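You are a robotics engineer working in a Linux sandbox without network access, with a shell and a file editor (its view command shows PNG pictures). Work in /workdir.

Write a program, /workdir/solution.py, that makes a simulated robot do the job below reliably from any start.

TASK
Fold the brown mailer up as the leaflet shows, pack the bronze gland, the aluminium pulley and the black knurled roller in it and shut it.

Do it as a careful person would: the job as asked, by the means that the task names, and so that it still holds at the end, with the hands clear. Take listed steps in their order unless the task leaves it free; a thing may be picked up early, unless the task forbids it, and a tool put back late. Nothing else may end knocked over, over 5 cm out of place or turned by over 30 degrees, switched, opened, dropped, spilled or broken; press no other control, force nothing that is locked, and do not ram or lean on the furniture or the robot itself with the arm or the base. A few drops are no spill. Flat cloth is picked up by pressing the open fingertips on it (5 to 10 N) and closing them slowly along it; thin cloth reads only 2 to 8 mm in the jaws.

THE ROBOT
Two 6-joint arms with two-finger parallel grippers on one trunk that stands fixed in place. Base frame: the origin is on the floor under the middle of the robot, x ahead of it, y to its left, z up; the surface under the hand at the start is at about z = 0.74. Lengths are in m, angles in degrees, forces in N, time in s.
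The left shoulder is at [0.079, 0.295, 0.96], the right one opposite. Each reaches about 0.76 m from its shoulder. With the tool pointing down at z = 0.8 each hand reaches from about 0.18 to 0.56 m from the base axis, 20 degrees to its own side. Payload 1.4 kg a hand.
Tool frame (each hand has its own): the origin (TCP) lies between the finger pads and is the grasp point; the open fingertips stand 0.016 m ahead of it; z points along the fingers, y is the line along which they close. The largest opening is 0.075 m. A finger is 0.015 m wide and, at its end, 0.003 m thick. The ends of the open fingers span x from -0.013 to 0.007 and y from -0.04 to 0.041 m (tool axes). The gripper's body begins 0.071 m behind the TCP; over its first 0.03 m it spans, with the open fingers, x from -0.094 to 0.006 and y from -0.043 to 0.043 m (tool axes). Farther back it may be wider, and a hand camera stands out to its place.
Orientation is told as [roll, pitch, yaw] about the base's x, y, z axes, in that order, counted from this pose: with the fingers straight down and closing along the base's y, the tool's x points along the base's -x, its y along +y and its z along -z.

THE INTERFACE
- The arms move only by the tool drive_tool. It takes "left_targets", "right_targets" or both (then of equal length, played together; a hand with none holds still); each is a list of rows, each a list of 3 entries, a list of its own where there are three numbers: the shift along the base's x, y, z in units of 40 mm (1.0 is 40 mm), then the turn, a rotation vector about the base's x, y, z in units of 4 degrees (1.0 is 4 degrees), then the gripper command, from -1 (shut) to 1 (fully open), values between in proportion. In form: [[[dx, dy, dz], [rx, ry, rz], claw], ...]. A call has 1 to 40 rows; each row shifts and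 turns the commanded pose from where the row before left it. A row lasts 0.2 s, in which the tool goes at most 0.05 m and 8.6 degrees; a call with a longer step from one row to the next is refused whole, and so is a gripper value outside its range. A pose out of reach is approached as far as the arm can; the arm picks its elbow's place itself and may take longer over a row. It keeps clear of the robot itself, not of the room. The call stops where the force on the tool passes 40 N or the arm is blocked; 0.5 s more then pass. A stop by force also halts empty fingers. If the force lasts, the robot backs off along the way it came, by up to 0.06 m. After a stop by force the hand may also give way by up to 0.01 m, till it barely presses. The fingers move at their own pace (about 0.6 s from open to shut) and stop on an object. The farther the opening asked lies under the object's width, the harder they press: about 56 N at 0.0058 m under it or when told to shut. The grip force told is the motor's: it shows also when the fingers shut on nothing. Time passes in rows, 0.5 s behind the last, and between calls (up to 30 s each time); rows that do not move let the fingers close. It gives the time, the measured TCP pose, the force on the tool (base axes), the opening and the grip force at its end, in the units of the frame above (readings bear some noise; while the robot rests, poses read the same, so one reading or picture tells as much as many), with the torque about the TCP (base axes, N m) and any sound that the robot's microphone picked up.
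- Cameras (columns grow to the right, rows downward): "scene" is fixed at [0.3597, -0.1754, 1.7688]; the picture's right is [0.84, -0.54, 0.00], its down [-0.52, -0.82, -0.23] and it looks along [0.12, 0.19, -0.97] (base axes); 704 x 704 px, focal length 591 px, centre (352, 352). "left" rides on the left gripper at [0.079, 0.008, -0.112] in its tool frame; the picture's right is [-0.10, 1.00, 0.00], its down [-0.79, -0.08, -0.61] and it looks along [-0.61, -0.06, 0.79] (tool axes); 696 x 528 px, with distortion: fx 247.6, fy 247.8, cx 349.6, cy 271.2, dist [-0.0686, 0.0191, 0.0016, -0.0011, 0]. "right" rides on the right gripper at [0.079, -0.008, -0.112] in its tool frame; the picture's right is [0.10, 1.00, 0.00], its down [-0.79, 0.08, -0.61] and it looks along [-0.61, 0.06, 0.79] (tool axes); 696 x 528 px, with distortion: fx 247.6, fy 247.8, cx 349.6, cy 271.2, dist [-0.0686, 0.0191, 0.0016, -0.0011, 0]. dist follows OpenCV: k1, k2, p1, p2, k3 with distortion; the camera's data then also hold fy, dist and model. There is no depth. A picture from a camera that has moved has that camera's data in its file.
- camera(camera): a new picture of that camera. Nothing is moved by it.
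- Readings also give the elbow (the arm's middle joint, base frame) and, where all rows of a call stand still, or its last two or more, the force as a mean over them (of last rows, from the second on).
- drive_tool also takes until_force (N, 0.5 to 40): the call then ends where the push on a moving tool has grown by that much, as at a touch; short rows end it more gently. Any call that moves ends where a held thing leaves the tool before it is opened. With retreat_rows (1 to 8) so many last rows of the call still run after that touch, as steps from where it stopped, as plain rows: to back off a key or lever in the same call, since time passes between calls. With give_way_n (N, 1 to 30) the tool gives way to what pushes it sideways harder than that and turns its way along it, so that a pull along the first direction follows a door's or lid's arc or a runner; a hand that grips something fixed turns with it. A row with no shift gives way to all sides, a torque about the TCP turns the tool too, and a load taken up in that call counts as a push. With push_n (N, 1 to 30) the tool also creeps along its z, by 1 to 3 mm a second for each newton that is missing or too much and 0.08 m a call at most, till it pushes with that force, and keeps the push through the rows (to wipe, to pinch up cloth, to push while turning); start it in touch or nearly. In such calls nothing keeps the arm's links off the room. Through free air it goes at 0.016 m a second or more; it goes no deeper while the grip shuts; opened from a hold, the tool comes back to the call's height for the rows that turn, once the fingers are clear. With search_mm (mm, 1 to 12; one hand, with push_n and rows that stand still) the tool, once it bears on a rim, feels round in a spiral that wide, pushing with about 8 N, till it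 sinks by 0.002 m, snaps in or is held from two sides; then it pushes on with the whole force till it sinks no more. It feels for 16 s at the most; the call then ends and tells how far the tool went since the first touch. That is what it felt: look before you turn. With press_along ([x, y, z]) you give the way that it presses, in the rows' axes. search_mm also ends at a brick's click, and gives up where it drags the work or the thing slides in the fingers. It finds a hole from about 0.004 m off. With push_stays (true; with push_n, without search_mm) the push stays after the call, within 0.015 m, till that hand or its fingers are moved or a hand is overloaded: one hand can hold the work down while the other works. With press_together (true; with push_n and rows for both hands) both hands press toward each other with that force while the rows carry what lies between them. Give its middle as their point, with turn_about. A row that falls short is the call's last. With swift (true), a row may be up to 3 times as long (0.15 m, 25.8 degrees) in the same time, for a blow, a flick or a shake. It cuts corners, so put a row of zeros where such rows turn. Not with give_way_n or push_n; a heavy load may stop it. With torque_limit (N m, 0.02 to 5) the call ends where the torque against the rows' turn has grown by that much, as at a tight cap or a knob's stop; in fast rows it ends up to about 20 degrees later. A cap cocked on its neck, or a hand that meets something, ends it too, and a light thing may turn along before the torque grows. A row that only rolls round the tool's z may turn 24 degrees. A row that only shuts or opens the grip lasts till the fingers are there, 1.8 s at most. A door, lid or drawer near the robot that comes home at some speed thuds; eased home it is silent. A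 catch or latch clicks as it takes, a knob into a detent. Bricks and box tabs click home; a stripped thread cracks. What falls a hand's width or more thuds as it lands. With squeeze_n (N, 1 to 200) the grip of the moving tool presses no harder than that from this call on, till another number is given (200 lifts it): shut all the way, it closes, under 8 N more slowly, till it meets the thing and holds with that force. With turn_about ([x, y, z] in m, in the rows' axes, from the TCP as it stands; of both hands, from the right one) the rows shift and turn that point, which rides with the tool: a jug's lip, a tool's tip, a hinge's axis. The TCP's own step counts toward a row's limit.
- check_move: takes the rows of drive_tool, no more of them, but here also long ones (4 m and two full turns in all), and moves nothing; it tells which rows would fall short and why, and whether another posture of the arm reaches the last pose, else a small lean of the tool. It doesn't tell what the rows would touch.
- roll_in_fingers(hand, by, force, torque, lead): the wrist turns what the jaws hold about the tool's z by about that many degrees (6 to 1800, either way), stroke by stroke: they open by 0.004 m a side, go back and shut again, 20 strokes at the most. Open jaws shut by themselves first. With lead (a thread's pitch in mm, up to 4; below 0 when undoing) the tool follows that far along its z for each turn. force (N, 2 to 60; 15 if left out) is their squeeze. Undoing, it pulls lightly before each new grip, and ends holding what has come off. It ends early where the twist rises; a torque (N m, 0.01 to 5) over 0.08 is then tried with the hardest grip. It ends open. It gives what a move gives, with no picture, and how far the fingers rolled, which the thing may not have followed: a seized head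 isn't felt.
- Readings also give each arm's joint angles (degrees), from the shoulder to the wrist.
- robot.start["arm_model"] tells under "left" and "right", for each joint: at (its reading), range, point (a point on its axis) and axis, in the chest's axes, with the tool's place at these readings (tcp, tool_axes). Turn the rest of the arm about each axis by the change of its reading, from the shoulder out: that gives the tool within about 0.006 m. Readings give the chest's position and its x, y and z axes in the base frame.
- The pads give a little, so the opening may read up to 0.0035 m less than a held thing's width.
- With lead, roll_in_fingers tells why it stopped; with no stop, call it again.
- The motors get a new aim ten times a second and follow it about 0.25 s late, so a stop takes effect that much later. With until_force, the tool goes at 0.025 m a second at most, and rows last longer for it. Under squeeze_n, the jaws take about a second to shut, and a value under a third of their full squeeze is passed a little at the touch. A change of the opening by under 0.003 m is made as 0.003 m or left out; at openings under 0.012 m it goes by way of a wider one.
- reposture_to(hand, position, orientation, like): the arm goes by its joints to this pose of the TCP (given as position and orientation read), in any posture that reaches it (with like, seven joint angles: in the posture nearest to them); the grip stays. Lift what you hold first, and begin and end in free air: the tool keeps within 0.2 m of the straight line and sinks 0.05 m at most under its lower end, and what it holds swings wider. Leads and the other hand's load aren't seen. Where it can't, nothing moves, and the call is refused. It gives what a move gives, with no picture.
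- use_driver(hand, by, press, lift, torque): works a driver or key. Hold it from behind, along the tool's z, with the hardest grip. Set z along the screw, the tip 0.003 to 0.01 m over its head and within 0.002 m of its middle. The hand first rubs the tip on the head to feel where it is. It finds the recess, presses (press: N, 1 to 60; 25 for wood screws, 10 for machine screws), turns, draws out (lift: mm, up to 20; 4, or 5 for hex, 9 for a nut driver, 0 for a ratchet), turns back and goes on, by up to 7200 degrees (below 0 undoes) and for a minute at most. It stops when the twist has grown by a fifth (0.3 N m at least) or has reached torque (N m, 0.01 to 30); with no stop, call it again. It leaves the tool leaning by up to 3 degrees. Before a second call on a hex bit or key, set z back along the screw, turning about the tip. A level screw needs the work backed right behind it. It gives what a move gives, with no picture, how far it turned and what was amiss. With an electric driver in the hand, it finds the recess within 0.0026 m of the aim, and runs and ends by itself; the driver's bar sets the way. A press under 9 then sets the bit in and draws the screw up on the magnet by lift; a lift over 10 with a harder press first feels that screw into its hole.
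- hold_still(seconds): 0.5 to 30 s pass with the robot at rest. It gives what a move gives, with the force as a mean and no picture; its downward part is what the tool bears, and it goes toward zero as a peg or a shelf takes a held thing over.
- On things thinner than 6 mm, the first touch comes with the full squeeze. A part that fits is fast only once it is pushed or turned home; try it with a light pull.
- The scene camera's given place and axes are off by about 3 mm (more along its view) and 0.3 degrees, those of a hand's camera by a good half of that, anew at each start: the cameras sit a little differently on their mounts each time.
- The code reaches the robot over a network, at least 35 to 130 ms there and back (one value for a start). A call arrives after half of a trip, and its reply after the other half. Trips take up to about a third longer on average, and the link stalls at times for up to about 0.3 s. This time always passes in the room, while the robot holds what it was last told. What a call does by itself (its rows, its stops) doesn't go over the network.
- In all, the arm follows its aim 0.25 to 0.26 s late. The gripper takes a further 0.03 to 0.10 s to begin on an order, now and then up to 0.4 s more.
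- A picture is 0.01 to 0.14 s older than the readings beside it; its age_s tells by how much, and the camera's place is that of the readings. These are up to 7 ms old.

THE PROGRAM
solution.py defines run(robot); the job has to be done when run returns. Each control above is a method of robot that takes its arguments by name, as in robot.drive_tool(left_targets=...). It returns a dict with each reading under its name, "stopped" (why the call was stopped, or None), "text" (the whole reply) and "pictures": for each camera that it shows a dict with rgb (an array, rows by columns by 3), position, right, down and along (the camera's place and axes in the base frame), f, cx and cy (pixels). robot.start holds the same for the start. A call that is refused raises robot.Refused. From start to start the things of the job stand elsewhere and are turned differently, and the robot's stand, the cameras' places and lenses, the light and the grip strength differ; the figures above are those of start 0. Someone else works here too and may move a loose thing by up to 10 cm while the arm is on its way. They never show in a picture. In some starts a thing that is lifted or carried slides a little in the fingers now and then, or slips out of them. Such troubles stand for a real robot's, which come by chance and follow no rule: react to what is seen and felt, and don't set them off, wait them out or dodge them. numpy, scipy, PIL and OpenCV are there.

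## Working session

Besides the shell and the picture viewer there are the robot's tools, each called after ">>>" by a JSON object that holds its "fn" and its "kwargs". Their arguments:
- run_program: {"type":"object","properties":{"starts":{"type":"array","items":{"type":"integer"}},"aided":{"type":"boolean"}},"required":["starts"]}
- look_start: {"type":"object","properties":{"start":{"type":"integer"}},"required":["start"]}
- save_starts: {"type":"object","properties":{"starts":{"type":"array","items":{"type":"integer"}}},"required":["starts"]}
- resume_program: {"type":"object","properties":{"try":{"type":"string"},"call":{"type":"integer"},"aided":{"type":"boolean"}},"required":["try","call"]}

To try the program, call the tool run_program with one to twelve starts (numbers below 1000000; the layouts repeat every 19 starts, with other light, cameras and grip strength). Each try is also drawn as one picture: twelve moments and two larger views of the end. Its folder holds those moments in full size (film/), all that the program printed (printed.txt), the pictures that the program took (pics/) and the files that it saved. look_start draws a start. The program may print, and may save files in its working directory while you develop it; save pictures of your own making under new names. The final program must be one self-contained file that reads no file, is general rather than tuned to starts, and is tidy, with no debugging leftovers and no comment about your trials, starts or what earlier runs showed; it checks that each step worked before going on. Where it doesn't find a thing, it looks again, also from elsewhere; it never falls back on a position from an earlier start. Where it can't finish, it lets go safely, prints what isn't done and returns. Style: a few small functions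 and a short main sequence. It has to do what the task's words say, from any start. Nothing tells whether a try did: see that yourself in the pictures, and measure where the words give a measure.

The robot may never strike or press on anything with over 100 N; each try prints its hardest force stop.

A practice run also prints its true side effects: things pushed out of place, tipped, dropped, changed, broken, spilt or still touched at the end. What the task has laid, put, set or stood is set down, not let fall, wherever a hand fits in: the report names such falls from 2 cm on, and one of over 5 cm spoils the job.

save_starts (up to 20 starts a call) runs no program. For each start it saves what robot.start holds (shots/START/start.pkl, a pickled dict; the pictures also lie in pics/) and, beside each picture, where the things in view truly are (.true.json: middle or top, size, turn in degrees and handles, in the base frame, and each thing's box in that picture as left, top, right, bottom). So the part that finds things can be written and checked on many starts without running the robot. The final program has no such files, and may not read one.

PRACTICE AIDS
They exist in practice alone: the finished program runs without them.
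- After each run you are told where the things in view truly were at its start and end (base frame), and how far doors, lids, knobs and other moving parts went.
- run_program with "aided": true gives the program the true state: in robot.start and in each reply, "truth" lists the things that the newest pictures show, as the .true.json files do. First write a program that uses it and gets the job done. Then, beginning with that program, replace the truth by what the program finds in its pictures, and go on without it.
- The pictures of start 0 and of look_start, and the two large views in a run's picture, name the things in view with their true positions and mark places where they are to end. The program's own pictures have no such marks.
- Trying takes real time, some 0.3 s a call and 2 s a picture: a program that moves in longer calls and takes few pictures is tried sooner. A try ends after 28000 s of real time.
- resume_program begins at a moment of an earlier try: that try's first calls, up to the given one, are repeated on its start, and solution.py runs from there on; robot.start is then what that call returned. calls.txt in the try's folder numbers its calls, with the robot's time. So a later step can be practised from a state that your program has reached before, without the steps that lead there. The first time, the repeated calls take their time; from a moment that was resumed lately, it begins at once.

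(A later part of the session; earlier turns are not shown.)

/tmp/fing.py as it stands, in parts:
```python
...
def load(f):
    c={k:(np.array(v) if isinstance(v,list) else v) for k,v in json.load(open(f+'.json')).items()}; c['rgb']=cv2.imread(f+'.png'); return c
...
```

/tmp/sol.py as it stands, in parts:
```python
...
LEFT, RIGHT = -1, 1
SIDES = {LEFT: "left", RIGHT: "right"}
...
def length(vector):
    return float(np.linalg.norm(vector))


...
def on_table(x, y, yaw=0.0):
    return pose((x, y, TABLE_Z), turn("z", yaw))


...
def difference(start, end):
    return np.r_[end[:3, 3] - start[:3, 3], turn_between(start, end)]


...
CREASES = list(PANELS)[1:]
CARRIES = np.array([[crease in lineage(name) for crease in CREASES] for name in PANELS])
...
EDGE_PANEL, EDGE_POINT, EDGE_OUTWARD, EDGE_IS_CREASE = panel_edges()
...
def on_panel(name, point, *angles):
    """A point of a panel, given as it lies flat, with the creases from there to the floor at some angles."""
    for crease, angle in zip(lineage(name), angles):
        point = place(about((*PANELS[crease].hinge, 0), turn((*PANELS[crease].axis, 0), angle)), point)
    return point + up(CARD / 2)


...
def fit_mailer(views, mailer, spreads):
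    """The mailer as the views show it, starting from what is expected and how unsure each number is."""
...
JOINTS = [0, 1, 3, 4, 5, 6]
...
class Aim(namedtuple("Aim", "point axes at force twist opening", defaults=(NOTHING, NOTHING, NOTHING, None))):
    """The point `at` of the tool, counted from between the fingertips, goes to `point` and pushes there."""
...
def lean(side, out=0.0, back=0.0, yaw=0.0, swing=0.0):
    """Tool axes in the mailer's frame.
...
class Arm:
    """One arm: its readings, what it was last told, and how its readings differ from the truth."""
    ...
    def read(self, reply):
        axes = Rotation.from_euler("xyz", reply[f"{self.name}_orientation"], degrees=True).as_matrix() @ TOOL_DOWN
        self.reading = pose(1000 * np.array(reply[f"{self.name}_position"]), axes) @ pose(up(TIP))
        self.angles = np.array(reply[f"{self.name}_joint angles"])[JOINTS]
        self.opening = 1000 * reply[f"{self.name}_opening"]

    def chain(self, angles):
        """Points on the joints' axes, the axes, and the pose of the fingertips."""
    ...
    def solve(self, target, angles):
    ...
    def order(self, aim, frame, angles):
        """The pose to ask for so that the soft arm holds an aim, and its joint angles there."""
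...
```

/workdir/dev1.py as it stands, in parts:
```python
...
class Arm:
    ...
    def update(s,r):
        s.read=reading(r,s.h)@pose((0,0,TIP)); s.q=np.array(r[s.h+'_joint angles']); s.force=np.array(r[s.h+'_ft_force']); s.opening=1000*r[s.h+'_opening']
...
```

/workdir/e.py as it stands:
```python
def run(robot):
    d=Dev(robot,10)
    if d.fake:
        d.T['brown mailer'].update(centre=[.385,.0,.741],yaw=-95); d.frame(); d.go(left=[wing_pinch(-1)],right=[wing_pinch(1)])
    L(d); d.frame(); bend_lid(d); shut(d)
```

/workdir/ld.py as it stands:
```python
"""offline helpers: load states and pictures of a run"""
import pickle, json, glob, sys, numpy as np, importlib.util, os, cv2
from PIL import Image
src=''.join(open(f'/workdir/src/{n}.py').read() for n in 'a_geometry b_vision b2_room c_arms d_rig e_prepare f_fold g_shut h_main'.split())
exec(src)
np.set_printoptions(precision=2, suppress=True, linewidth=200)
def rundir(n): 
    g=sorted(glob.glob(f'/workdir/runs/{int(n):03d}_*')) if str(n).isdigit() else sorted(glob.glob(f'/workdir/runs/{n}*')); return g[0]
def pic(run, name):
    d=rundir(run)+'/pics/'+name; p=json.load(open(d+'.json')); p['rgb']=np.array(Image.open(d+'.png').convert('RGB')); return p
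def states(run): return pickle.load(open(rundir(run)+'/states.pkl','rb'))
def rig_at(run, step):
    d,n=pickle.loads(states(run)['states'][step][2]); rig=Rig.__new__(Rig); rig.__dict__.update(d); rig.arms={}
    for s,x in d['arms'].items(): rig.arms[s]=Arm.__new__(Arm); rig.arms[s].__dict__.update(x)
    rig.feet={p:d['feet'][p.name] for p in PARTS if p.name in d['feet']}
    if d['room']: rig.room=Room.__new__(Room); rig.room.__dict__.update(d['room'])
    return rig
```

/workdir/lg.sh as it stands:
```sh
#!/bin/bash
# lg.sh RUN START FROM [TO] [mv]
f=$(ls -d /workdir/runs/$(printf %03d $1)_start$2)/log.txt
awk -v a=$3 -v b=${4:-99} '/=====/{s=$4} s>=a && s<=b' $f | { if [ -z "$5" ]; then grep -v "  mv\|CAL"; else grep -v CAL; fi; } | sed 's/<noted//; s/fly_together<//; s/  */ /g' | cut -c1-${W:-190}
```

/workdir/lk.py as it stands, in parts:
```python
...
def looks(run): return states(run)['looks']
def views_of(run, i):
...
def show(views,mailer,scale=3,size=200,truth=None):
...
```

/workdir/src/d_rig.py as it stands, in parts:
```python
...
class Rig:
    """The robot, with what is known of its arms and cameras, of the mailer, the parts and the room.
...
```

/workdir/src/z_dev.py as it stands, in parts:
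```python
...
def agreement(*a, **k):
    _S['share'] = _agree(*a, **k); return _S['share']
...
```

```bash
cd /workdir && for s in 1 2 5 7 9; do echo "--- $s"; ./lg.sh 92 $s 15 19 | grep "LOOK\|PARTS\|FAILED" | sed 's/rt=80([0-9]*)//; s/ri=99([0-9]*)//; s/<fold_lid_parts//' | cut -c1-150; done
```

```text
--- 1
[439 t620] PARTS see_again<pick_up bronz [364. 442.] e[-1. 5.] alumi [458. 439.] e[2. 1.] 
[440 t623] FAILED stopped in row 9 (left hand): the force on the tool passed its limit at 40 N (the readings are from after the stop); the commanded p
[451 t635] LOOK attempt<run [399.5 -8. -90.8] [-0.5 1. 0.2] sh0.90 F=89 B=90 Fl=23(18) lw=-5   
[455 t641] PARTS see_again<pick_up bronz [364. 442.] e[-1. 5.] alumi [458. 440.] e[2. 2.] 
[472 t668] LOOK pack [405.4 -5.1 -90.9] [-0.6 0.9 0.1] sh0.91 F=89 B=89 Fl=19 lw=-6   
[475 t668] PARTS is_packed<pack bronz [431.1 32.5] e[1.1 1.5] 
[479 t672] PARTS see_again<pick_up alumi [457. 443.] e[1. 5.] 
[496 t698] LOOK pack [408.9 -7.7 -90.1] [-0.1 1.3 -0.1] sh0.91 F=89 B=89 Fl=19 lw=-6   
[499 t698] PARTS is_packed<pack alumi [430.8 -52.7] e[-0.2 0.3] bronz [433. 30.3] e[1. 1.3] 
[503 t703] PARTS see_again<pick_up black [ 364. -441.] e[-5. -1.] 
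[517 t722] LOOK pack [409.1 -8.1 -90.2] [ 0.1 0.9 -0.2] sh0.91 F=89 B=89 Fl=15 lw=-5   
[520 t722] PARTS is_packed<pack alumi [431. -52.2] e[-0. 0.8] black [394.1 -10.1] e[-0.9 0.9] bronz [433.2 30.8] e[1.2 1.8] 
[529 t733] LOOK hold_lid [409.1 -7.7 -90.1] [ 0.1 1.3 -0.1] sh0.89 F=90 B=89 Fl=15 lw=-4(-2)  
[543 t756] LOOK fold_flap [409.1 -8.6 -90.1] [ 0.1 0.4 -0.1] sh0.92 F=89 B=89 Fl=77  
[552 t772] LOOK fold_wing [408.7 -7.8 -90.7] [ 0.7 1.2 -0.7] sh0.83 F=90 B=90 Fl=79(77)   rw=172 
[564 t790] LOOK fold_wing [408.6 -7. -91. ] [ 0.6 1. -0. ] sh0.79 F=90 B=90 Fl=79(77) lw=171   rw=177(172) 
[574 t807] LOOK crease_lid [409. -5.1 -90.8] [-0. 0.9 0.2] sh0.87 F=90 B=91 Lid=19(20) Fl=79(77) lw=101(103)   rw=102 
[583 t818] LOOK shut [408.6 -5.3 -90.9] [-0.4 0.7 0.1] sh0.95 F=89 B=92 Lid=48 Fl=77 lw=103   rw=103 
[595 t832] LOOK shut [408.9 -5.6 -90.7] [-0.1 0.4 -0.7] sh0.91 F=91 B=92 Lid=56(64) Fl=106 lw=101(103)   rw=103 
[603 t854] LOOK is_shut<shut [409.3 -5.2 -90.4] [ 0.3 0.8 -0.4] sh0.97 F=89 B=92 Lid=91 Fl=89 lw=101(103)   rw=103 
--- 2
[476 t654] PARTS see_again<pick_up bronz [364. 441.] e[7. 3.] alumi [458. 440.] e[10. 2.] 
[477 t657] FAILED stopped in row 9 (left hand): the force on the tool passed its limit at 40 N (the readings are from after the stop); the commanded p
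[488 t669] LOOK attempt<run [397.8 -2.3 -91.1] [ 9.8 1.7 -0.1] sh0.91 F=88 B=91 Fl=17 lw=-6   
[492 t674] PARTS see_again<pick_up bronz [363. 441.] e[6. 3.] alumi [459. 440.] e[11. 2.] 
[509 t700] LOOK pack [404.4 -0.9 -91.7] [9.4 2.1 0.3] sh0.90 F=89 B=90 Fl=19(17) lw=-6   
[512 t700] PARTS is_packed<pack bronz [428.1 22.5] e[7.1 1.5] 
[516 t704] PARTS see_again<pick_up alumi [455. 443.] e[7. 5.] 
[533 t730] LOOK pack [407. -2.1 -91.4] [10. 1.9 -0.4] sh0.90 F=89 B=90 Fl=19(17) lw=-6   
[536 t730] PARTS is_packed<pack alumi [434.9 -44.7] e[10.9 0.3] bronz [433.5 21.2] e[10.5 2.2] 
[540 t734] PARTS see_again<pick_up black [ 368. -444.] e[8. 0.] 
[554 t753] LOOK pack [407.3 -2.7 -91.4] [10.3 1.3 -0.4] sh0.88 F=89 B=90 Fl=18(14) lw=-5   
[557 t753] PARTS is_packed<pack alumi [434.3 -44.4] e[10.3 0.6] black [390.3 -4.3] e[10.3 1.7] bronz [433.8 20.7] e[10.8 1.7] 
[568 t766] LOOK hold_lid [407.2 -2.7 -91.3] [10.2 1.3 -0.3] sh0.88 F=89 B=91 Fl=17(14) lw=-7(-3)  rw=-3(-1) 
[582 t788] LOOK fold_flap [407. -1.6 -91.2] [10. 2.4 -0.2] sh0.87 F=90 B=90 Fl=76 lw=-7(-3)  rw=-3(-1) 
[591 t803] LOOK fold_wing [407.2 -2.4 -91.8] [11.2 1.6 0.2] sh0.82 F=89 B=89 Fl=77(75) lw=-4(-1)   rw=177(172) 
[603 t821] LOOK fold_wing [407.3 -2.2 -92.2] [11.3 0.8 -0.2] sh0.73 F=88 B=89 Fl=78(75) lw=172   rw=176(172) 
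[613 t838] LOOK crease_lid [406.7 -0.2 -92.8] [9.7 2.8 0.2] sh0.85 F=90 B=91 Lid=18(20) Fl=77(75) lw=102   rw=105 
[622 t848] LOOK shut [406. -0.8 -92.6] [9. 2.2 0.4] sh0.94 F=90 B=92 Lid=47 Fl=76 lw=103   rw=104 
[634 t862] LOOK shut [407.5 -1.1 -92. ] [10.5 2.9 0. ] sh0.92 F=91 B=92 Lid=56(62) Fl=106 lw=102(103)   rw=104 
[642 t883] LOOK is_shut<shut [407.9 -2. -91.8] [10.9 2. 0.2] sh0.97 F=88 B=92 Lid=91 Fl=89 lw=102(103)   rw=104 
--- 5
[427 t617] PARTS see_again<pick_up bronz [452. 441.] e[-4. 1.] alumi [366. 438.] e[-3. -3.] 
[444 t644] LOOK pack [415.9 4.5 -90.5] [-2.1 -4.5 0.5] sh0.91 F=89 B=90 Fl=19 lw=-7(-6)   rw=-3(-1) 
[447 t644] PARTS is_packed<pack bronz [437.1 35.3] e[-3.9 -6.7] 
[451 t649] PARTS see_again<pick_up alumi [365. 442.] e[-4. 1.] 
[468 t675] LOOK pack [420.7 4.1 -90. ] [-1.3 -3.9 -0. ] sh0.91 F=89 B=90 Fl=19 lw=-8(-6)   
[471 t675] PARTS is_packed<pack alumi [449.7 -38.9] e[ 0.7 -3.9] bronz [441.7 39.1] e[-2.3 -5.9] 
[475 t680] PARTS see_again<pick_up black [ 367. -443.] e[-5. -6.] 
[489 t700] LOOK pack [422.1 3.1 -89.7] [-0.9 -4.9 0.3] sh0.93 F=89 B=90 Fl=15 lw=-6   
[492 t700] PARTS is_packed<pack alumi [450.3 -38.7] e[ 0.3 -3.7] black [421. 8.1] e[ 0. -4.9] bronz [445.9 42.2] e[ 0.9 -1.8] 
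[501 t712] LOOK hold_lid [422. 3.6 -89.8] [-1. -4.4 0.2] sh0.91 F=89 B=90 Fl=17(15) lw=-6(-3)  
[515 t735] LOOK fold_flap [422.4 3.3 -89.5] [-0.6 -3.7 0.5] sh0.92 F=88 B=89 Fl=75 lw=-5(-3)  
[524 t752] LOOK fold_wing [421.5 3.9 -90. ] [-0.5 -4.1 0. ] sh0.84 F=89 B=89 Fl=76(75) lw=-5(-2)   rw=176(172) 
[536 t771] LOOK fold_wing [421.1 3.9 -89.9] [-0.9 -4.1 0.1] sh0.81 F=89 B=89 Fl=77(75) lw=170(172)   rw=176(172) 
[546 t788] LOOK crease_lid [420.5 3.8 -89.9] [-1.5 -4.2 0.1] sh0.90 F=90 B=91 Lid=20 Fl=75 lw=84(103)   rw=89(104) 
[546 t788] FAILED a wing does not stay folded 
[557 t802] LOOK attempt<run [421.6 3.6 -89.9] [-0.4 -4.4 0.1] sh0.94 F=91 B=91 Lid=21 Fl=75 lw=93(103)   rw=104 
[560 t810] FAILED the fingers missed the lid 
--- 7
[452 t656] PARTS see_again<pick_up bronz [363. 441.] e[-9. -4.] alumi [463. 442.] e[-5. -6.] 
[469 t683] LOOK pack [413.2 2.9 -89.5] [-3.8 -7.1 0.5] sh0.92 F=89 B=89 Fl=18   
[472 t683] PARTS is_packed<pack bronz [434.9 30.1] e[ -8.1 -11.9] 
[476 t688] PARTS see_again<pick_up alumi [461. 445.] e[-7. -3.] 
[493 t714] LOOK pack [417.5 2.5 -88.7] [-4.5 -7.5 0.3] sh0.92 F=89 B=89 Fl=19   
[496 t714] PARTS is_packed<pack alumi [444.5 -41.9] e[-4.5 -7.9] bronz [440.8 35. ] e[ -5.2 -10. ] 
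[500 t720] PARTS see_again<pick_up black [ 373. -427.] e[-8. -9.] 
[514 t740] LOOK pack [418.2 2.5 -88.8] [-3.8 -7.5 0.2] sh0.92 F=89 B=89 Fl=20   
[517 t740] PARTS is_packed<pack alumi [445.2 -41.9] e[-4.8 -7.9] bronz [443.5 38. ] e[-3.5 -7. ] 
[517 t740] FAILED the black knurled roller is not in the mailer 
[528 t752] LOOK attempt<run [417.9 2.6 -88.8] [-4.1 -7.4 0.2] sh0.91 F=89 B=90 Fl=23(20) lw=-3(-1)   
[533 t758] PARTS whereabouts<pick_up alumi [446. -43.] e[-4. -9.] black [430. 13.] e[-2. -9.] 
[537 t766] PARTS see_again<pick_up bronz [462. -19.] e[ -2. -12.] black [427. -58.] e[ -3. -14.] 
[541 t771] PARTS see_again<pick_up bronz [463. -4.] e[-4. 0.] black [432. -45.] e[-4. -1.] alumi [453. -87.] e[-2. -1.] 
[555 t789] LOOK pack [417.9 2.6 -88.8] [-43.1 95.6 80.2] sh0.32 F=89 B=90 Lid=-2(-12) Fl=23(0) lw=-3   rw=-3(-16) 
--- 9
[445 t632] PARTS see_again<pick_up bronz [363. 440.] e[2. 4.] alumi [457. 438.] e[4. 1.] 
[462 t658] LOOK pack [410.9 0.2 -89.5] [5.9 1.2 0.5] sh0.91 F=89 B=90 Fl=17 lw=-7(-5)   
[465 t658] PARTS is_packed<pack bronz [434.7 21.5] e[ 3.7 -3.5] 
[469 t662] PARTS see_again<pick_up alumi [457. 441.] e[4. 4.] 
[486 t688] LOOK pack [415. -2.6 -88.8] [6. 1.4 0.2] sh0.91 F=89 B=90 Fl=17 lw=-7(-5)   
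[489 t688] PARTS is_packed<pack alumi [443.9 -46. ] e[6.9 0. ] bronz [437.6 19.9] e[ 3.6 -2.1] 
[493 t693] PARTS see_again<pick_up black [ 362. -441.] e[ 3. -2.] 
[507 t713] LOOK pack [415.4 -2.5 -88.8] [6.4 1.5 0.2] sh0.90 F=89 B=90 Fl=16 lw=-7(-5)   
[510 t713] PARTS is_packed<pack alumi [443.4 -45.9] e[6.4 0.1] bronz [440. 23.1] e[6. 1.1] 
[510 t713] FAILED the black knurled roller is not in the mailer 
[521 t725] LOOK attempt<run [415. -2.4 -88.8] [6. 1.6 0.2] sh0.91 F=89 B=90 Fl=18 lw=-7(-5)   
[526 t730] PARTS whereabouts<pick_up alumi [444. -46.] e[7. 0.] black [416. 15.] e[7. 1.] 
[530 t738] PARTS see_again<pick_up alumi [ 438. -102.] e[7. 0.] black [425. -47.] e[ 15. -14.] 
[534 t743] PARTS see_again<pick_up black [424. -25.] e[9. 9.] bronz [463. -89.] e[ 11. -61.] 
[538 t746] PARTS see_again<pick_up black [424. -25.] e[9. 9.] bronz [463. -88.] e[ 11. -60.] 
[553 t765] LOOK pack [ 402.6 -45.1 -112.7] [ 6.6 -1.1 0.3] sh0.91 F=89 B=88 Lid=-4(-7) Fl=17 lw=-7(-5)   
[556 t765] PARTS is_packed<pack alumi [403.1 -91. ] e[6.1 0. ] bronz [434.7 -28.3] e[ 6.7 -0.3] 
[556 t765] FAILED the black knurled roller is not in the mailer 
```

```bash
cd /workdir && ./lg.sh 92 9 15 17 mv | head -62 | cut -c1-150
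```

```text
[441 t627] ===== 15 pack the bronze gland 
[442 t630] mv fly l [337.8 427.9 86.5] e[-0.6 -2.8 5.5] 
[445 t632] PARTS see_again<pick_up bronz [363. 440.] e[2. 4.] alumi [457. 438.] e[4. 1.] 
[446 t635] mv move<pick_up l [366. 441.4 2. ] e[-10.5 -6.8 2.4] F[ 0. 0. -1.5] a[-0.5 1.7 -0.1] 
[447 t636] jaws l 0 -> 52.8 59.3 
[448 t637] mv move<pick_up l [366. 441.4 32. ] e[-10.3 -5.3 -6.1] 
[449 t640] mv move<pack l [-190. -20. 45.] e[-3.6 -9.1 -1.7] 
[450 t642] mv move<pack l [-20. 19. 50.] e[ 1.2 -5.3 -1. ] 
[451 t644] mv move<pack l [-21.2 24.3 5. ] e[ 3.2 -3.3 4.5] 
[452 t646] jaws l 61 -> 60.8 0.1 
[453 t647] mv fly l [-20. 19. 33.] e[ 0.8 -1.3 -1.5] 
[454 t648] jaws l 0 -> 0.0 45.5 
[455 t651] mv move<pack l [-16. 17. 10.] e[ 6.8 -0.2 6.2] F[-1. 0. 0.] a[ 0.9 -0.4 -0.2] 
[456 t653] mv move<pack l [-10. 17. 30.] e[ 1.1 -3.2 -0.7] 
[457 t654] mv fly l [ 0. -15. 125.] e[ 0.2 -1.2 -1.5] 
[458 t656] mv stand_by l [-235. -20. 160.] e[ 0.2 -3.1 4.4] 
[462 t658] LOOK pack [410.9 0.2 -89.5] [5.9 1.2 0.5] sh0.91 F=89 B=90 Fl=17 lw=-7(-5) rt=80(90) ri=99(89) 
[465 t658] PARTS is_packed<pack bronz [434.7 21.5] e[ 3.7 -3.5] 
[465 t658] ===== 16 pack the aluminium pulley 
[466 t661] mv fly l [430.8 430.4 86.5] e[-1.5 -5. 3.2] 
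[469 t662] PARTS see_again<pick_up alumi [457. 441.] e[4. 4.] 
[470 t665] mv move<pick_up l [460.1 442.1 2. ] e[-10.1 -5.7 2.2] F[ 0. 0. -1.5] a[-0.5 1.9 0.2] 
[471 t667] jaws l 0 -> 48.6 60.0 
[472 t668] mv move<pick_up l [460.1 442.1 32. ] e[-4.4 -4.3 -4.6] 
[473 t671] mv move<pack l [-190. -20. 45.] e[ 0.7 -3.2 0.1] 
[474 t673] mv move<pack l [22. 19. 50.] e[ 4.4 -3.9 3.6] 
[475 t675] mv move<pack l [17.6 22.9 5. ] e[ 5.8 -1.5 12.1] 
[476 t677] jaws l 57 -> 56.6 0.3 
[477 t678] mv fly l [22. 19. 33.] e[-0.6 -2.3 -4.9] 
[478 t679] jaws l 0 -> 0.0 46.4 
[479 t682] mv move<pack l [17. 17. 10.] e[5.2 0.8 5.8] F[1. 0. 0.] a[ 0.9 -0.7 0.2] 
[480 t683] mv move<pack l [11. 17. 30.] e[ 5.2 -1.6 -0.3] 
[481 t685] mv fly l [ 0. -15. 125.] e[-1.6 -0.8 -3.6] 
[482 t687] mv stand_by l [-235. -20. 160.] e[0.8 0.2 1. ] 
[486 t688] LOOK pack [415. -2.6 -88.8] [6. 1.4 0.2] sh0.91 F=89 B=90 Fl=17 lw=-7(-5) rt=80(90) ri=99(89) 
[489 t688] PARTS is_packed<pack alumi [443.9 -46. ] e[6.9 0. ] bronz [437.6 19.9] e[ 3.6 -2.1] 
[489 t688] ===== 17 pack the black knurled roller 
[490 t692] mv fly r [ 357.7 -438.5 60.8] e[0.6 2.3 4.5] 
[493 t693] PARTS see_again<pick_up black [ 362. -441.] e[ 3. -2.] 
[494 t695] mv move<pick_up r [ 363.7 -441.8 2. ] e[-5.7 3.3 0.1] F[ 0. 0. -1.5] a[0.7 0.9 0.4] 
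[495 t697] jaws r 0 -> 41.3 60.3 
[496 t698] mv move<pick_up r [ 363.7 -441.8 32. ] e[-5.5 3.8 -4. ] 
[497 t701] mv move<pack r [190. -20. 45.] e[-0.9 -4.6 1.4] 
[498 t704] mv move<pack r [ 0. -17. 50.] e[-2.3 -4.4 0.7] 
[499 t705] mv move<pack r [ 2.3 -12.6 5. ] e[-21.6 19.3 25.8] 
[500 t707] jaws r 49 -> 49.3 0.1 
[501 t708] mv fly r [ 0. -17. 33.] e[-10.7 8.7 9.4] 
[502 t709] mv fly r [ 0. -15. 125.] e[10.1 -9.1 -8.7] 
[503 t711] mv stand_by r [235. -20. 160.] e[-1.7 -2.9 0.4] 
[507 t713] LOOK pack [415.4 -2.5 -88.8] [6.4 1.5 0.2] sh0.90 F=89 B=90 Fl=16 lw=-7(-5) rt=80(90) ri=99(89) 
[510 t713] PARTS is_packed<pack alumi [443.4 -45.9] e[6.4 0.1] bronz [440. 23.1] e[6. 1.1] 
[510 t713] FAILED the black knurled roller is not in the mailer 
[510 t713] EXC the black knurled roller is not in the mailer 
[511 t714] mv move<let_go l [-238.1 -37.9 161.3] e[1.2 0.4 0.3] 
[512 t716] jaws l 0 -> 0.0 45.6 
[513 t718] mv fly l [-273.3 -53.1 264.9] e[ 2.4 1.4 -2.7] 
[514 t718] mv move<let_go r [230.7 -50.4 160.6] e[-1. -0.7 -0. ] 
[515 t720] jaws r 75.0 -> 74.9 0.0 
[516 t722] mv fly r [264.7 -67.3 264.4] e[-2.2 -0.6 -2. ] 
[517 t723] mv stand_by l [-235. -20. 160.] e[-0.1 0.4 4.2] r [235. -20. 160.] e[-1.8 3.3 3.4] 
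[521 t725] LOOK attempt<run [415. -2.4 -88.8] [6. 1.6 0.2] sh0.91 F=89 B=90 Fl=18 lw=-7(-5) rt=80(90) ri=99(89) 
[522 t728] mv stand_aside l [250. 430. 200.] e[-0.7 -4.3 -3. ] r [ 250. -430. 200.] e[1.9 2.2 0.4] 
```

```bash
cd /workdir && cat > /tmp/t.py <<'E'
exec(open('/workdir/lk.py').read())
import itertools
rows=[]
for run in ('092_start9','092_start5','092_start1'):
    Ls=looks(run); i=[k for k,l in enumerate(Ls) if l['n'] in (507,489,517) and l['t']>690][0]
    rig,L,V=views_of(run,i); show(V,L['mailer'],size=170); rows.append(np.array(Image.open('v/a.png').resize((1260,420))))
Image.fromarray(np.vstack(rows)).save('v/a.png')
E
python3 /tmp/t.py
```

```text
(no output)
```

View /workdir/v/a.png

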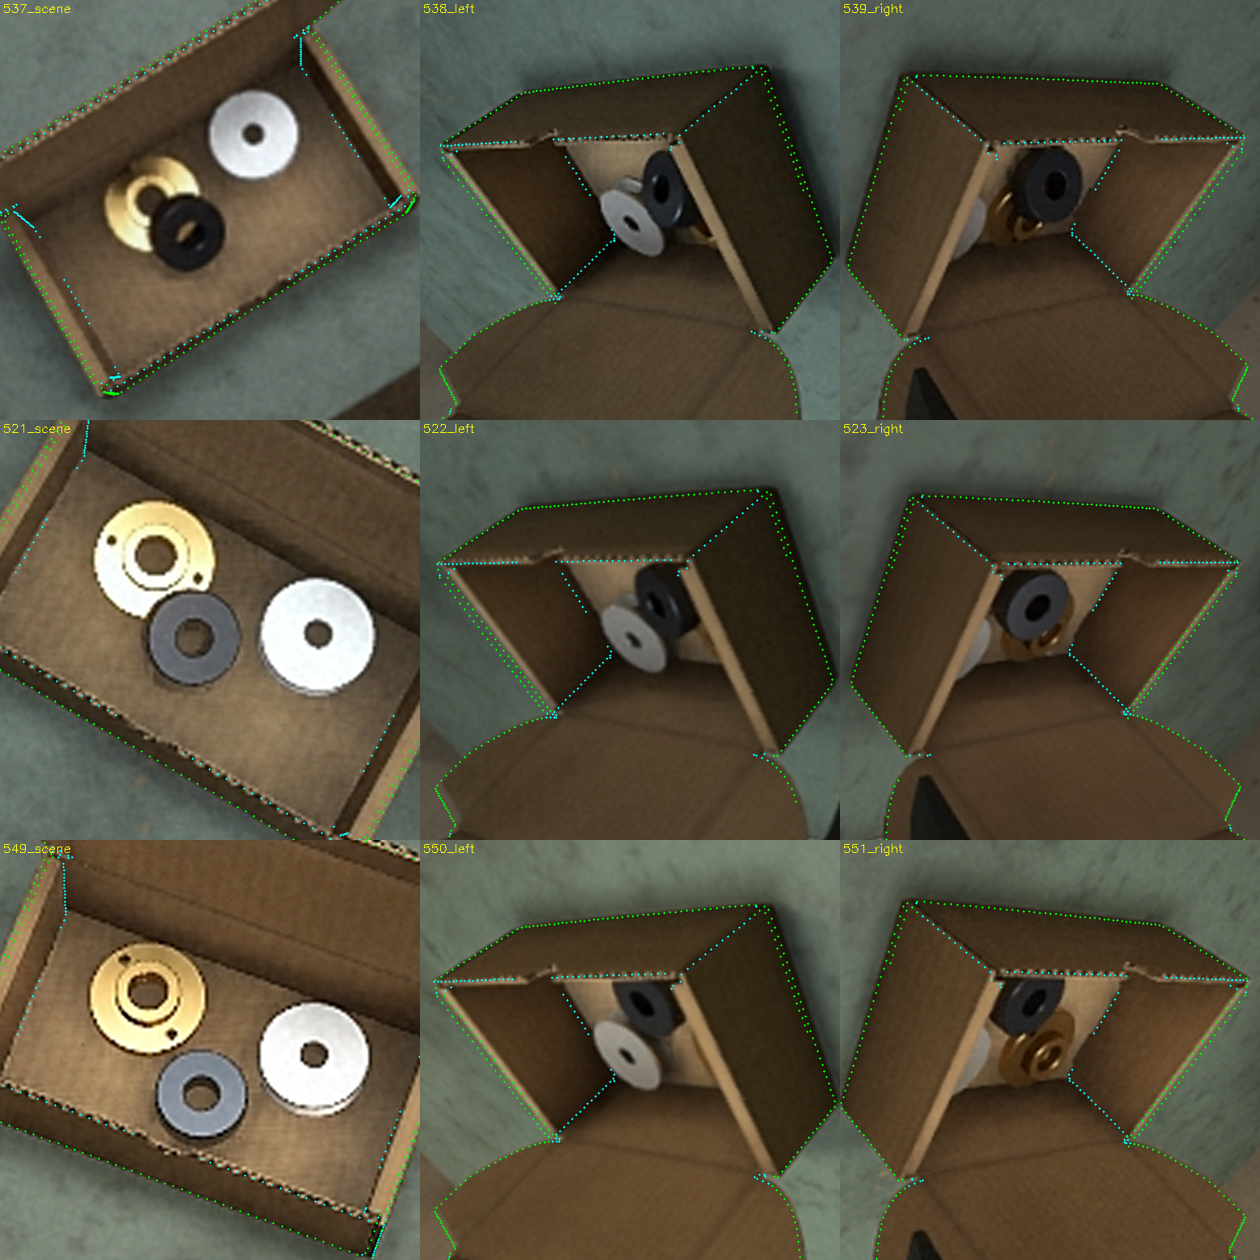

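```bash
cd /workdir && cat > ev.py <<'E'
"""ev.py RUN starts... : caches the looks of runs as (views, guess, spreads, result, truth)"""
exec(open('/workdir/lk.py').read())
def cases(run):
    Ls=looks(run); prev=None
    for i,L in enumerate(Ls):
        if prev is not None and L['t']>100:
            try: rig,L,V=views_of(run,i)
            except Exception as e: prev=L; continue
            a,k=L['args']; exp=(a[0] if a else k.get('expected')) or {}; doubt=a[1] if len(a)>1 else k.get('doubt',12); drift=k.get('drift',3)
            guess={**prev['mailer'],**{n:L['mailer'][n] for n in ('x','y','yaw')},**{n:L['mailer'][n] for n in rig.locked},**exp}
            for n in CREASES:
                if 'ear' in n and n not in exp and abs(L['mailer'][n]-prev['mailer'][n])>6: guess[n]=L['mailer'][n]
            spreads={n:0.01 if n in rig.locked else doubt if n in exp else 2.0 for n in CREASES}; spreads.update(x=3,y=3,yaw=1.75)
            yield i,V,guess,spreads,L
        prev=L
def short(n): return {'front':'F','back':'B','lid':'Lid','flap':'Fl'}.get(n) or ''.join(w[0] for w in n.split())
E
cat > /tmp/t.py <<'E'
exec(open('/workdir/ev.py').read())
import time
for run in sys.argv[1:]:
    for i,V,guess,spreads,L in cases('092_start'+run):
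        m=fit_mailer(V,guess,spreads); out=[]; t=time.time()
        for n in CREASES:
            if spreads[n]<0.1: continue
            ch=CARRIES[EDGE_PANEL,CREASES.index(n)]; s,sh=agreement(V,m,ch,3)
            if sh<0.7:
                A=np.arange(-45,177,4.); S=[agreement(V,{**m,n:a},ch,3)[0] for a in A]; j=np.argmax(S)
                if S[j]-s>4: out.append(f"{short(n)} {m[n]:.0f}->{A[j]:.0f} (true {L['truth'].get(n,np.nan):.0f}) sh{sh:.2f} s{s:.0f} gain{S[j]-s:.0f} sh2 {agreement(V,{**m,n:A[j]},ch,3)[1]:.2f}")
        if out: print(run,i,round(L['t']),f'{time.time()-t:.1f}s',' | '.join(out),flush=True)
E
(python3 /tmp/t.py 6 0 5 > /tmp/o1 2>&1 & python3 /tmp/t.py 2 3 > /tmp/o2 2>&1; wait); cut -c1-260 /tmp/o1 /tmp/o2
```

```text
6 12 267 0.9s F 74->-1 (true 0) sh0.38 s-3 gain106 sh2 0.94 | rbe -1->83 (true 0) sh0.63 s4 gain6 sh2 0.77
6 13 286 0.9s F 73->-1 (true 0) sh0.38 s-4 gain102 sh2 0.92 | rbe -1->83 (true 0) sh0.69 s4 gain5 sh2 0.77
6 14 306 1.0s F 74->-1 (true 0) sh0.38 s-3 gain106 sh2 0.94 | rbe -0->83 (true 0) sh0.69 s4 gain5 sh2 0.77
6 15 313 0.8s F 75->-1 (true 0) sh0.30 s-29 gain171 sh2 0.94 | Fl 17->119 (true 18) sh0.62 s2 gain8 sh2 0.51 | lfe -9->103 (true nan) sh0.42 s2 gain13 sh2 0.60
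6 16 330 0.5s rt 1->171 (true 0) sh0.00 s0 gain17 sh2 0.62
0 5 181 0.9s lt -0->175 (true nan) sh0.51 s11 gain6 sh2 0.50
0 6 181 1.0s lt -1->175 (true nan) sh0.51 s10 gain6 sh2 0.49
0 7 226 0.8s lt 0->175 (true nan) sh0.49 s5 gain16 sh2 0.56
0 8 226 1.0s lt 1->171 (true nan) sh0.49 s5 gain15 sh2 0.56
0 10 281 1.2s lo 1->175 (true 0) sh0.52 s9 gain16 sh2 0.58 | lt 1->175 (true nan) sh0.51 s6 gain7 sh2 0.56
0 11 288 0.9s lo 1->175 (true 0) sh0.59 s17 gain11 sh2 0.52 | lt 1->175 (true nan) sh0.51 s6 gain14 sh2 0.60
0 14 353 1.0s F 77->59 (true nan) sh0.43 s13 gain164 sh2 0.92 | lfe 0->-17 (true -0) sh0.49 s12 gain5 sh2 0.55 | rbe -20->163 (true nan) sh0.50 s7 gain27 sh2 0.71 | rfe 1->-21 (true -0) sh0.44 s5 gain8 sh2 0.52
5 9 245 0.3s lw -0->63 (true nan) sh0.00 s0 gain7 sh2 0.92
5 13 316 1.0s F 75->59 (true nan) sh0.50 s48 gain133 sh2 0.93
5 14 330 1.8s B 92->87 (true 90) sh0.60 s99 gain29 sh2 0.67 | Lid 7->-1 (true -0) sh0.53 s48 gain95 sh2 0.79 | Fl 22->-13 (true nan) sh0.40 s0 gain32 sh2 0.66 | rbe -34->163 (true -35) sh0.64 s8 gain13 sh2 0.57 | rw -7->-9 (true -0) sh0.69 s25 gain4 sh2 0.74
5 24 495 0.5s Fl 19->23 (true nan) sh0.69 s43 gain18 sh2 0.84
5 26 552 0.4s Fl 18->23 (true nan) sh0.67 s61 gain23 sh2 0.77
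5 29 612 0.2s Fl 18->23 (true 19) sh0.67 s62 gain22 sh2 0.77
5 30 644 0.2s Fl 19->23 (true 19) sh0.66 s58 gain26 sh2 0.78
5 31 675 0.2s Fl 19->23 (true 19) sh0.66 s57 gain26 sh2 0.78
5 35 752 0.2s rw 176->83 (true 172) sh0.62 s6 gain5 sh2 0.53
2 2 101 0.6s rt 1->175 (true -0) sh0.63 s25 gain6 sh2 0.54
2 6 159 0.8s rt -0->175 (true nan) sh0.51 s11 gain10 sh2 0.52
2 7 159 0.8s rt -0->175 (true nan) sh0.51 s11 gain9 sh2 0.52
2 8 201 0.8s rt -0->175 (true nan) sh0.51 s6 gain19 sh2 0.60
2 9 201 0.9s rt -0->175 (true nan) sh0.51 s6 gain19 sh2 0.60
2 11 255 1.0s ro -1->175 (true -0) sh0.54 s10 gain20 sh2 0.60 | rt -0->175 (true nan) sh0.52 s6 gain10 sh2 0.60
2 12 261 1.0s Fl 17->119 (true 18) sh0.60 s1 gain13 sh2 0.56 | ro -2->175 (true -0) sh0.58 s13 gain30 sh2 0.57 | rt -0->171 (true nan) sh0.52 s6 gain16 sh2 0.61
2 26 495 0.3s Fl 20->23 (true nan) sh0.69 s48 gain19 sh2 0.80
2 28 562 0.3s Fl 18->23 (true nan) sh0.68 s64 gain12 sh2 0.73
2 30 586 0.2s lbe 100->171 (true nan) sh0.00 s0 gain8 sh2 0.83
2 35 753 0.3s Fl 18->19 (true 14) sh0.64 s55 gain10 sh2 0.68
2 37 788 0.3s lw -7->-1 (true -3) sh0.67 s12 gain5 sh2 0.86
2 40 838 0.3s rw 105->175 (true 104) sh0.69 s16 gain6 sh2 0.66
2 43 883 0.6s Fl 89->83 (true 88) sh0.00 s0 gain79 sh2 0.92 | lw 102->75 (true 103) sh0.00 s0 gain15 sh2 0.78 | rw 104->15 (true 103) sh0.00 s0 gain9 sh2 0.50
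3 7 229 0.8s lt 0->167 (true nan) sh0.61 s10 gain6 sh2 0.54 | rbe 2->119 (true 0) sh0.64 s6 gain4 sh2 0.52
3 8 229 0.9s lt 1->167 (true nan) sh0.62 s11 gain7 sh2 0.54
3 10 284 1.0s lo 1->175 (true 0) sh0.56 s12 gain13 sh2 0.60
3 11 291 1.0s lo 2->175 (true nan) sh0.61 s16 gain8 sh2 0.50 | lt 2->171 (true nan) sh0.56 s8 gain11 sh2 0.58
3 14 355 0.8s F 77->59 (true nan) sh0.54 s70 gain112 sh2 0.93
```

```bash
cd /workdir && for s in 0 3 5 9 1 2; do echo "--- $s $(grep -o 'back wall turns[^;]*' runs/092_start$s/printed.txt | head -1)"; ./lg.sh 92 $s 10 10 mv | grep "press_over\|fold_back l\|!!" | cut -c1-130; done; sed -n '/^class Fake/,/if W:/p' dry.py
```

```text
--- 0 
[217 t322] mv move<fold_back l [-55. 14.4 41.2] e[4.9 5. 4.7] 
[218 t324] mv move<press_over l [-55. 14.4 41.2] e[ 2. 9. -3.3] F[ 0. -1.2 -5. ] a[1.7 0.4 0.1] 
[219 t325] mv move<press_over l [-55. 15.8 42.5] e[ 1. 5. -7.1] F[ 0. -2.5 -10. ] a[1.3 0.9 0.2] 
[220 t326] mv move<press_over l [-55. 12.8 39.5] e[ 0.4 5.5 -6.9] F[ 0. -3.8 -15. ] a[ 0.7 0.3 -0.3] 
[221 t328] mv move<press_over l [-55. 9.9 36.1] e[-1.2 4.1 -8. ] F[ 0. -5. -20.] a[ 0.8 0.7 -0.3] 
[222 t329] mv move<press_over l [-55. 5.8 30.2] e[-1.2 6.2 -4.4] F[ 0. -6. -23.9] a[ 1.7 0.8 -0.3] 
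[223 t330] mv move<press_over l [-55. 4.1 27.1] e[-2.7 5.4 -5.9] F[ 0. -6.5 -26. ] a[ 1.1 0.9 -0.4] 
[224 t331] mv move<press_over l [-55. 2.7 24.2] e[-0.7 8.7 -0.2] F[ 0. -4.7 -19.2] a[ 1.7 0.3 -0.2] 
--- 3 
[230 t323] mv move<fold_back l [-55. 14.4 41.2] e[ 4.4 0.9 11.3] 
[231 t325] mv move<press_over l [-55. 14.4 41.2] e[ 1.5 5.6 -1.4] F[ 0. -1.2 -5. ] a[ 1. -0.4 -0.2] 
[232 t326] mv move<press_over l [-55. 14.7 41.5] e[ 0.8 2.9 -3.4] F[ 0. -2.5 -10. ] a[ 0.5 -0.1 -0.2] 
[233 t327] mv move<press_over l [-55. 12.4 39.2] e[ 1.7 1.8 -4.2] F[ 0. -3.8 -15. ] a[ 0.1 -0.3 -0.3] 
[234 t328] mv move<press_over l [-55. 9.3 35.4] e[ 0.2 0.4 -4.7] F[ 0. -5. -20.] a[-0.5 -0.1 -0.7] 
[235 t330] mv move<press_over l [-55. 5.7 29.9] e[ 0.8 1.9 -2. ] F[ 0. -5.9 -23.8] a[-0.3 -0.3 -0.7] 
[236 t330] mv move<press_over l [-55. 3.9 26.8] e[ 1.2 2.3 -0.3] F[ 0. -6.4 -25.7] a[-0.3 -0.3 -0.5] 
[237 t331] mv move<press_over l [-55. 3. 24.9] e[ 0.5 0.7 -3.1] F[ 0. -6.8 -27.2] a[-0.1 -0.1 -0.6] 
[238 t333] mv move<press_over l [-55. 2. 22.5] e[1. 4.1 2.5] F[ 0. -4.9 -20.1] a[ 0.5 -0.4 -0.5] 
--- 5 
[199 t285] mv move<fold_back l [-55. 14.4 41.2] e[ 1.3 17. 5.1] 
[200 t286] mv move<press_over l [-55. 14.4 41.2] e[-1.5 10.9 -2.4] F[ 0. -1.2 -5. ] a[ 2.3 -0.7 -0.1] 
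[201 t287] mv move<press_over l [-55. 17.6 44.1] e[-3.5 4.6 -8.6] F[ 0. -2.5 -10. ] a[ 2. 0.6 -0.9] 
[202 t289] mv move<press_over l [-55. 13.6 40.4] e[-3.8 5.4 -7.6] F[ 0. -3.8 -15. ] a[ 1.3 0.1 -0.3] 
[203 t290] mv move<press_over l [-55. 10.4 36.7] e[-5.4 4.8 -7.9] F[ 0. -5. -20.] a[ 1. 0.1 -0.5] 
[204 t291] mv move<press_over l [-55. 6.6 31.4] e[-5.8 6.1 -5.2] F[ 0. -6.2 -24.6] a[ 1.4 0.4 -0.4] 
[205 t292] mv move<press_over l [-55. 4.4 27.7] e[-6.5 5.7 -6.6] F[ 0. -6.8 -27.1] a[ 1.3 0.5 -0.8] 
[206 t294] mv move<press_over l [-55. 2.8 24.4] e[-4.7 9.4 -0.1] F[ 0. -4.9 -20. ] a[ 2.2 0.2 -0.4] 
--- 9 
[210 t295] mv move<fold_back l [-55. 14.4 41.2] e[ 4.2 -5.6 10.9] 
[211 t296] mv move<press_over l [-55. 14.4 41.2] e[ 3.1 -3.4 5.1] F[ 0. -1.2 -5. ] a[-0.6 -0.7 0.1] 
[212 t298] mv move<press_over l [-55. 13.1 39.9] e[ 1.8 -5.5 2. ] F[ 0. -2.5 -10. ] a[-1.3 -0.5 -0.5] 
[213 t299] mv move<press_over l [-55. 9.9 36.1] e[ 1.4 -6.2 1.5] F[ 0. -3.8 -15. ] a[-1.7 -0.9 -0.5] 
[214 t300] mv move<press_over l [-55. 6.8 31.8] e[ 0.9 -7.9 0.5] F[ 0. -5. -19.9] a[-1.8 -0.4 -0.5] 
[215 t301] mv move<press_over l [-55. 3.7 26.3] e[ 1.3 -6.1 3.5] F[ 0. -5.4 -21.6] a[-1.6 -0.5 -0.7] 
[216 t303] mv move<press_over l [-55. 3.9 26.8] e[ 1.5 -5.4 3.6] F[ 0. -3.9 -16.1] a[-0.8 -0.2 -0.3] 
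--- 1 
[211 t294] mv move<fold_back l [-55. 14.4 41.2] e[ 4.4 11.4 3.6] 
[212 t295] mv move<press_over l [-55. 14.4 41.2] e[ 2.1 7.2 -2.9] F[ 0. -1.2 -5. ] a[ 1.4 -0.2 -0.2] 
[213 t296] mv move<press_over l [-55. 14.8 41.7] e[ 1.4 4.1 -5.9] F[ 0. -2.5 -10. ] a[ 0.9 0.1 -0.4] 
[214 t297] mv move<press_over l [-55. 11.9 38.6] e[ 1.7 4.2 -5.7] F[ 0. -3.8 -15. ] a[ 0.8 -0.3 -0.5] 
[215 t298] mv move<press_over l [-55. 9.1 35. ] e[ 0.3 2.8 -6.6] F[ 0. -5. -20.] a[ 0.4 0.3 -0.8] 
[216 t300] mv move<press_over l [-55. 5.3 29.3] e[ 1. 4.2 -3.4] F[ 0. -5.8 -23.4] a[ 1. 0.3 -0.8] 
[217 t301] mv move<press_over l [-55. 3.5 25.9] e[ 1.1 4.9 -1.7] F[ 0. -6.2 -24.9] a[ 1.2 0.1 -0.6] 
[218 t302] mv move<press_over l [-55. 3.8 26.6] e[ 1. 5.7 -2.1] F[ 0. -4.5 -18.5] a[ 1.6 0.3 -0.3] 
--- 2 
[218 t293] mv move<fold_back l [-55. 14.4 41.2] e[4.3 2.6 8.9] 
[219 t294] mv move<press_over l [-55. 14.4 41.2] e[-1. 7.6 -2.1] F[ 0. -1.2 -5. ] a[ 1. 0. -0.2] 
[220 t296] mv move<press_over l [-55. 15.5 42.2] e[-0.6 3. -5.6] F[ 0. -2.5 -10. ] a[ 0.8 0.6 -0.5] 
[221 t297] mv move<press_over l [-55. 12.2 38.9] e[-0.9 3.6 -5.7] F[ 0. -3.8 -15. ] a[ 0. 0.5 -0.7] 
[222 t298] mv move<press_over l [-55. 9. 35.] e[-1.7 2.4 -6.2] F[ 0. -5. -20.] a[ 0.1 0.8 -0.8] 
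[223 t299] mv move<press_over l [-55. 5.3 29.4] e[-1.4 4. -3.4] F[ 0. -5.9 -23.4] a[ 0.4 0.5 -0.6] 
[224 t300] mv move<press_over l [-55. 3.5 25.9] e[-1.1 4.6 -1.6] F[ 0. -6.2 -24.9] a[ 0.5 0.6 -0.7] 
[225 t301] mv move<press_over l [-55. 3.8 26.5] e[-1.2 5.1 -1.7] F[ 0. -4.5 -18.5] a[ 0.9 0.7 -0.4] 
class Fake:
    class Refused(Exception): pass
    angle=60
    def __init__(s,n):
        s.start=pickle.load(open(f'/workdir/shots/{n%19}/start.pkl','rb')); s.truth=list(truth(n%19).values()); s.start['truth']=s.truth
        s.T={h:reading(s.start,h) for h in('left','right')}; s.q={h:np.array(s.start[h+'_joint angles']) for h in s.T}; s.g={h:1 for h in s.T}; s.n=0; s.t=0
    def reply(s):
        r=dict(s.start,stopped=None,text='',time=s.t)
        for h,T in s.T.items():
            r[h+'_position']=list(T[:3,3]/1000); r[h+'_orientation']=list(Rotation.from_matrix(T[:3,:3]@TOOL_DOWN).as_euler('xyz',degrees=True)); r[h+'_joint angles']=list(s.q[h]); r[h+'_opening']=(s.g[h]+1)*.0375; r[h+'_ft_force']=[0,0,9.]
        return r
    def camera(s,camera): return s.reply()
    def hold_still(s,seconds): return s.reply()
    def drive_tool(s,left_targets=None,right_targets=None,**kw):
        rows={h:v for h,v in(('left',left_targets),('right',right_targets)) if v}; s.n+=1; W={}; N=len(list(rows.values())[0]); s.t+=N*.2+.6
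        def note(k,v,i,extra=''):
            if k not in W or v<W[k][0]: W[k]=(v,f'{k}={v:.0f}@{i+1}/{N}{extra}')
        for i in range(N):
            for h,v in rows.items():
                d,r,g=v[i]; T=s.T[h]; s.T[h]=pose(T[:3,3]+40*np.array(d),turn(r,4)@T[:3,:3]); s.g[h]=g
                if np.linalg.norm(d)>1.25 or np.linalg.norm(r)>2.15: note('STEP',0,i)
                s.q[h],e=ik(h,s.T[h]@pose((0,0,TIP)),s.q[h]); lim=np.array(ARM[h]['range']); m=np.minimum(s.q[h]-lim[:,0],lim[:,1]-s.q[h])[JOINTS]
                if e>1: note(h[0]+' UNREACH',-e,i,f' J{m.argmin()+1}')
                elif m.min()<4: note(h[0]+f' J{m.argmin()+1}',m.min(),i)
            if i%3 and i<N-1: continue
            A={}
            for h in s.T:
                A[h]={n:place(s.T[h],v) for n,v in hand_parts((s.g[h]+1)*37.5).items() if n[:2] not in('f1','f3')}; P,Ax,_=joint_axes(ARM[h],s.q[h])
                A[h].update(drum=cyl(P[5],Ax[5],34,-5,47),j4=cyl(P[4],Ax[4],34,-35,35))
                if h in rows:
                    for k,v in A[h].items():
                        v=dense(v); d=min(np.where((v[:,2]>800)&(v[:,2]<890),v[:,0]-178,99).min(),np.where((v[:,2]>890)&(abs(v[:,1])<200),v[:,0]-150,99).min())
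                        if d<8: note(h[0]+' keepout',d,i,' '+k)
            for a,v in A['left'].items():
                for b,u in A['right'].items():
                    if np.linalg.norm(v.mean(0)-u.mean(0))<140:
                        d=min(sd(v,dense(u)),sd(u,dense(v)))
                        if d<8: note('hands',d,i,f' {a}-{b}')
        if W:
```

```bash
cd /workdir && cat > ja.py <<'E'
"""joint margins for aims"""
exec(open('/workdir/ld.py').read())
_st=pickle.load(open('/workdir/shots/0/start.pkl','rb')); _rig=Rig.__new__(Rig); _rig.arms={s:Arm(n,_st) for s,n in SIDES.items()}
LIM={s:np.array(_st['arm_model'][n]['range'])[JOINTS] for s,n in SIDES.items()}
def ja(side,aim,x=392,y=0,yaw=-90,q=None):
    a=_rig.arms[side]; T,ang=a.order(aim,on_table(x,y,yaw),a.angles if q is None else q); ang=a.solve(T,a.solve(T,ang)); e=length(difference(a.chain(ang)[2],T))
    m=np.minimum(ang-LIM[side][:,0],LIM[side][:,1]-ang); return ang.round(0),f'margin {m.min():.0f} J{JOINTS[m.argmin()]+1} err {e:.0f}'
E
cat > /tmp/t.py <<'E'
exec(open('/workdir/ja.py').read())
print(LIM[LEFT].T)
def arc(angle,b=-14):
    point = (-55, 54 + interp(angle, (95, 125), (110, 56)), interp(angle, (95, 125), (-8, -3)))
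    axes = lean(LEFT, interp(angle, (95, 130, 170), (62, 30, 20)), interp(angle, (75, 90), (b, 0)), interp(angle, (95, 135), (0, 80)), interp(angle, (45, 75, 90, 120, 170), (5, -4, -8, -25, -10)))
    return Aim(on_panel("back", point, angle), axes, opening=0)
for x in (380,392,405):
    print(x,'beside',*ja(LEFT,Aim(arc(34).point + (-110, 0, 20), lean(LEFT, 62, swing=15)),x))
    for a in (34,50,66,82,100,110,120): print(x,a,*ja(LEFT,arc(a),x))
E
python3 /tmp/t.py; grep -n "ERRORS" runs/092_start7/log.txt; sed -n 200,202p runs/092_start7/calls.txt
```

```text
[[-148.  -88.    2.  -88.    2. -118.]
 [ 173.  118.  175.   88.  178.  118.]]
380 beside [-4. 55. 82. 23. 30. 23.] margin 28 J6 err 0
380 34 [ 9. 74. 51. 43. 28. 29.] margin 26 J6 err 0
380 50 [ 9. 68. 58. 44. 28. 27.] margin 26 J6 err 0
380 66 [10. 65. 58. 54. 27. 18.] margin 25 J6 err 0
380 82 [11. 57. 70. 51. 28. 11.] margin 26 J6 err 0
380 100 [14. 51. 78. 51. 33. -9.] margin 31 J6 err 0
380 110 [ 19.  49.  78.  54.  42. -31.] margin 34 J5 err 0
380 120 [ 23.  48.  80.  54.  51. -52.] margin 34 J5 err 0
392 beside [-4. 57. 78. 25. 30. 23.] margin 28 J6 err 0
392 34 [ 8. 79. 41. 48. 28. 29.] margin 26 J6 err 0
392 50 [ 9. 71. 50. 49. 28. 27.] margin 26 J6 err 0
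392 66 [10. 69. 50. 59. 27. 18.] margin 25 J6 err 0
392 82 [11. 61. 63. 54. 28. 10.] margin 26 J6 err 0
392 100 [ 14.  54.  72.  54.  33. -10.] margin 31 J6 err 0
392 110 [ 18.  52.  73.  57.  42. -32.] margin 31 J5 err 0
392 120 [ 23.  50.  75.  57.  51. -53.] margin 31 J5 err 0
405 beside [-4. 60. 72. 28. 30. 23.] margin 28 J6 err 0
405 34 [ 8. 88. 22. 59. 28. 29.] margin 20 J4 err 0
405 50 [ 9. 77. 39. 55. 27. 26.] margin 25 J6 err 0
405 66 [ 9. 75. 39. 65. 27. 17.] margin 23 J5 err 0
405 82 [10. 64. 56. 59. 28. 10.] margin 26 J6 err 0
405 100 [ 13.  57.  66.  58.  33. -11.] margin 30 J5 err 0
405 110 [ 18.  55.  67.  60.  42. -33.] margin 28 J5 err 0
405 120 [ 22.  53.  69.  60.  51. -54.] margin 28 J5 err 0
32:[39 t48] ERRORS [ -0.2  -0.5   0.9  -3.3   0.1  -2.3 -16.   -9.2   2.2   1.5   1.5  -0.1   0.2   0.1   0. ] [ 0.2 -0.6  1.5  1.3  0.3  1.9  7.1 -8.9  0.2 -0.8  0.8 -1.9  0.  -0.   0. ] edge 176.0 limit [648. 668. 688. 896. 896.] 
200 287.7 s drive_tool
201 288.6 s drive_tool
202 289.8 s drive_tool
```

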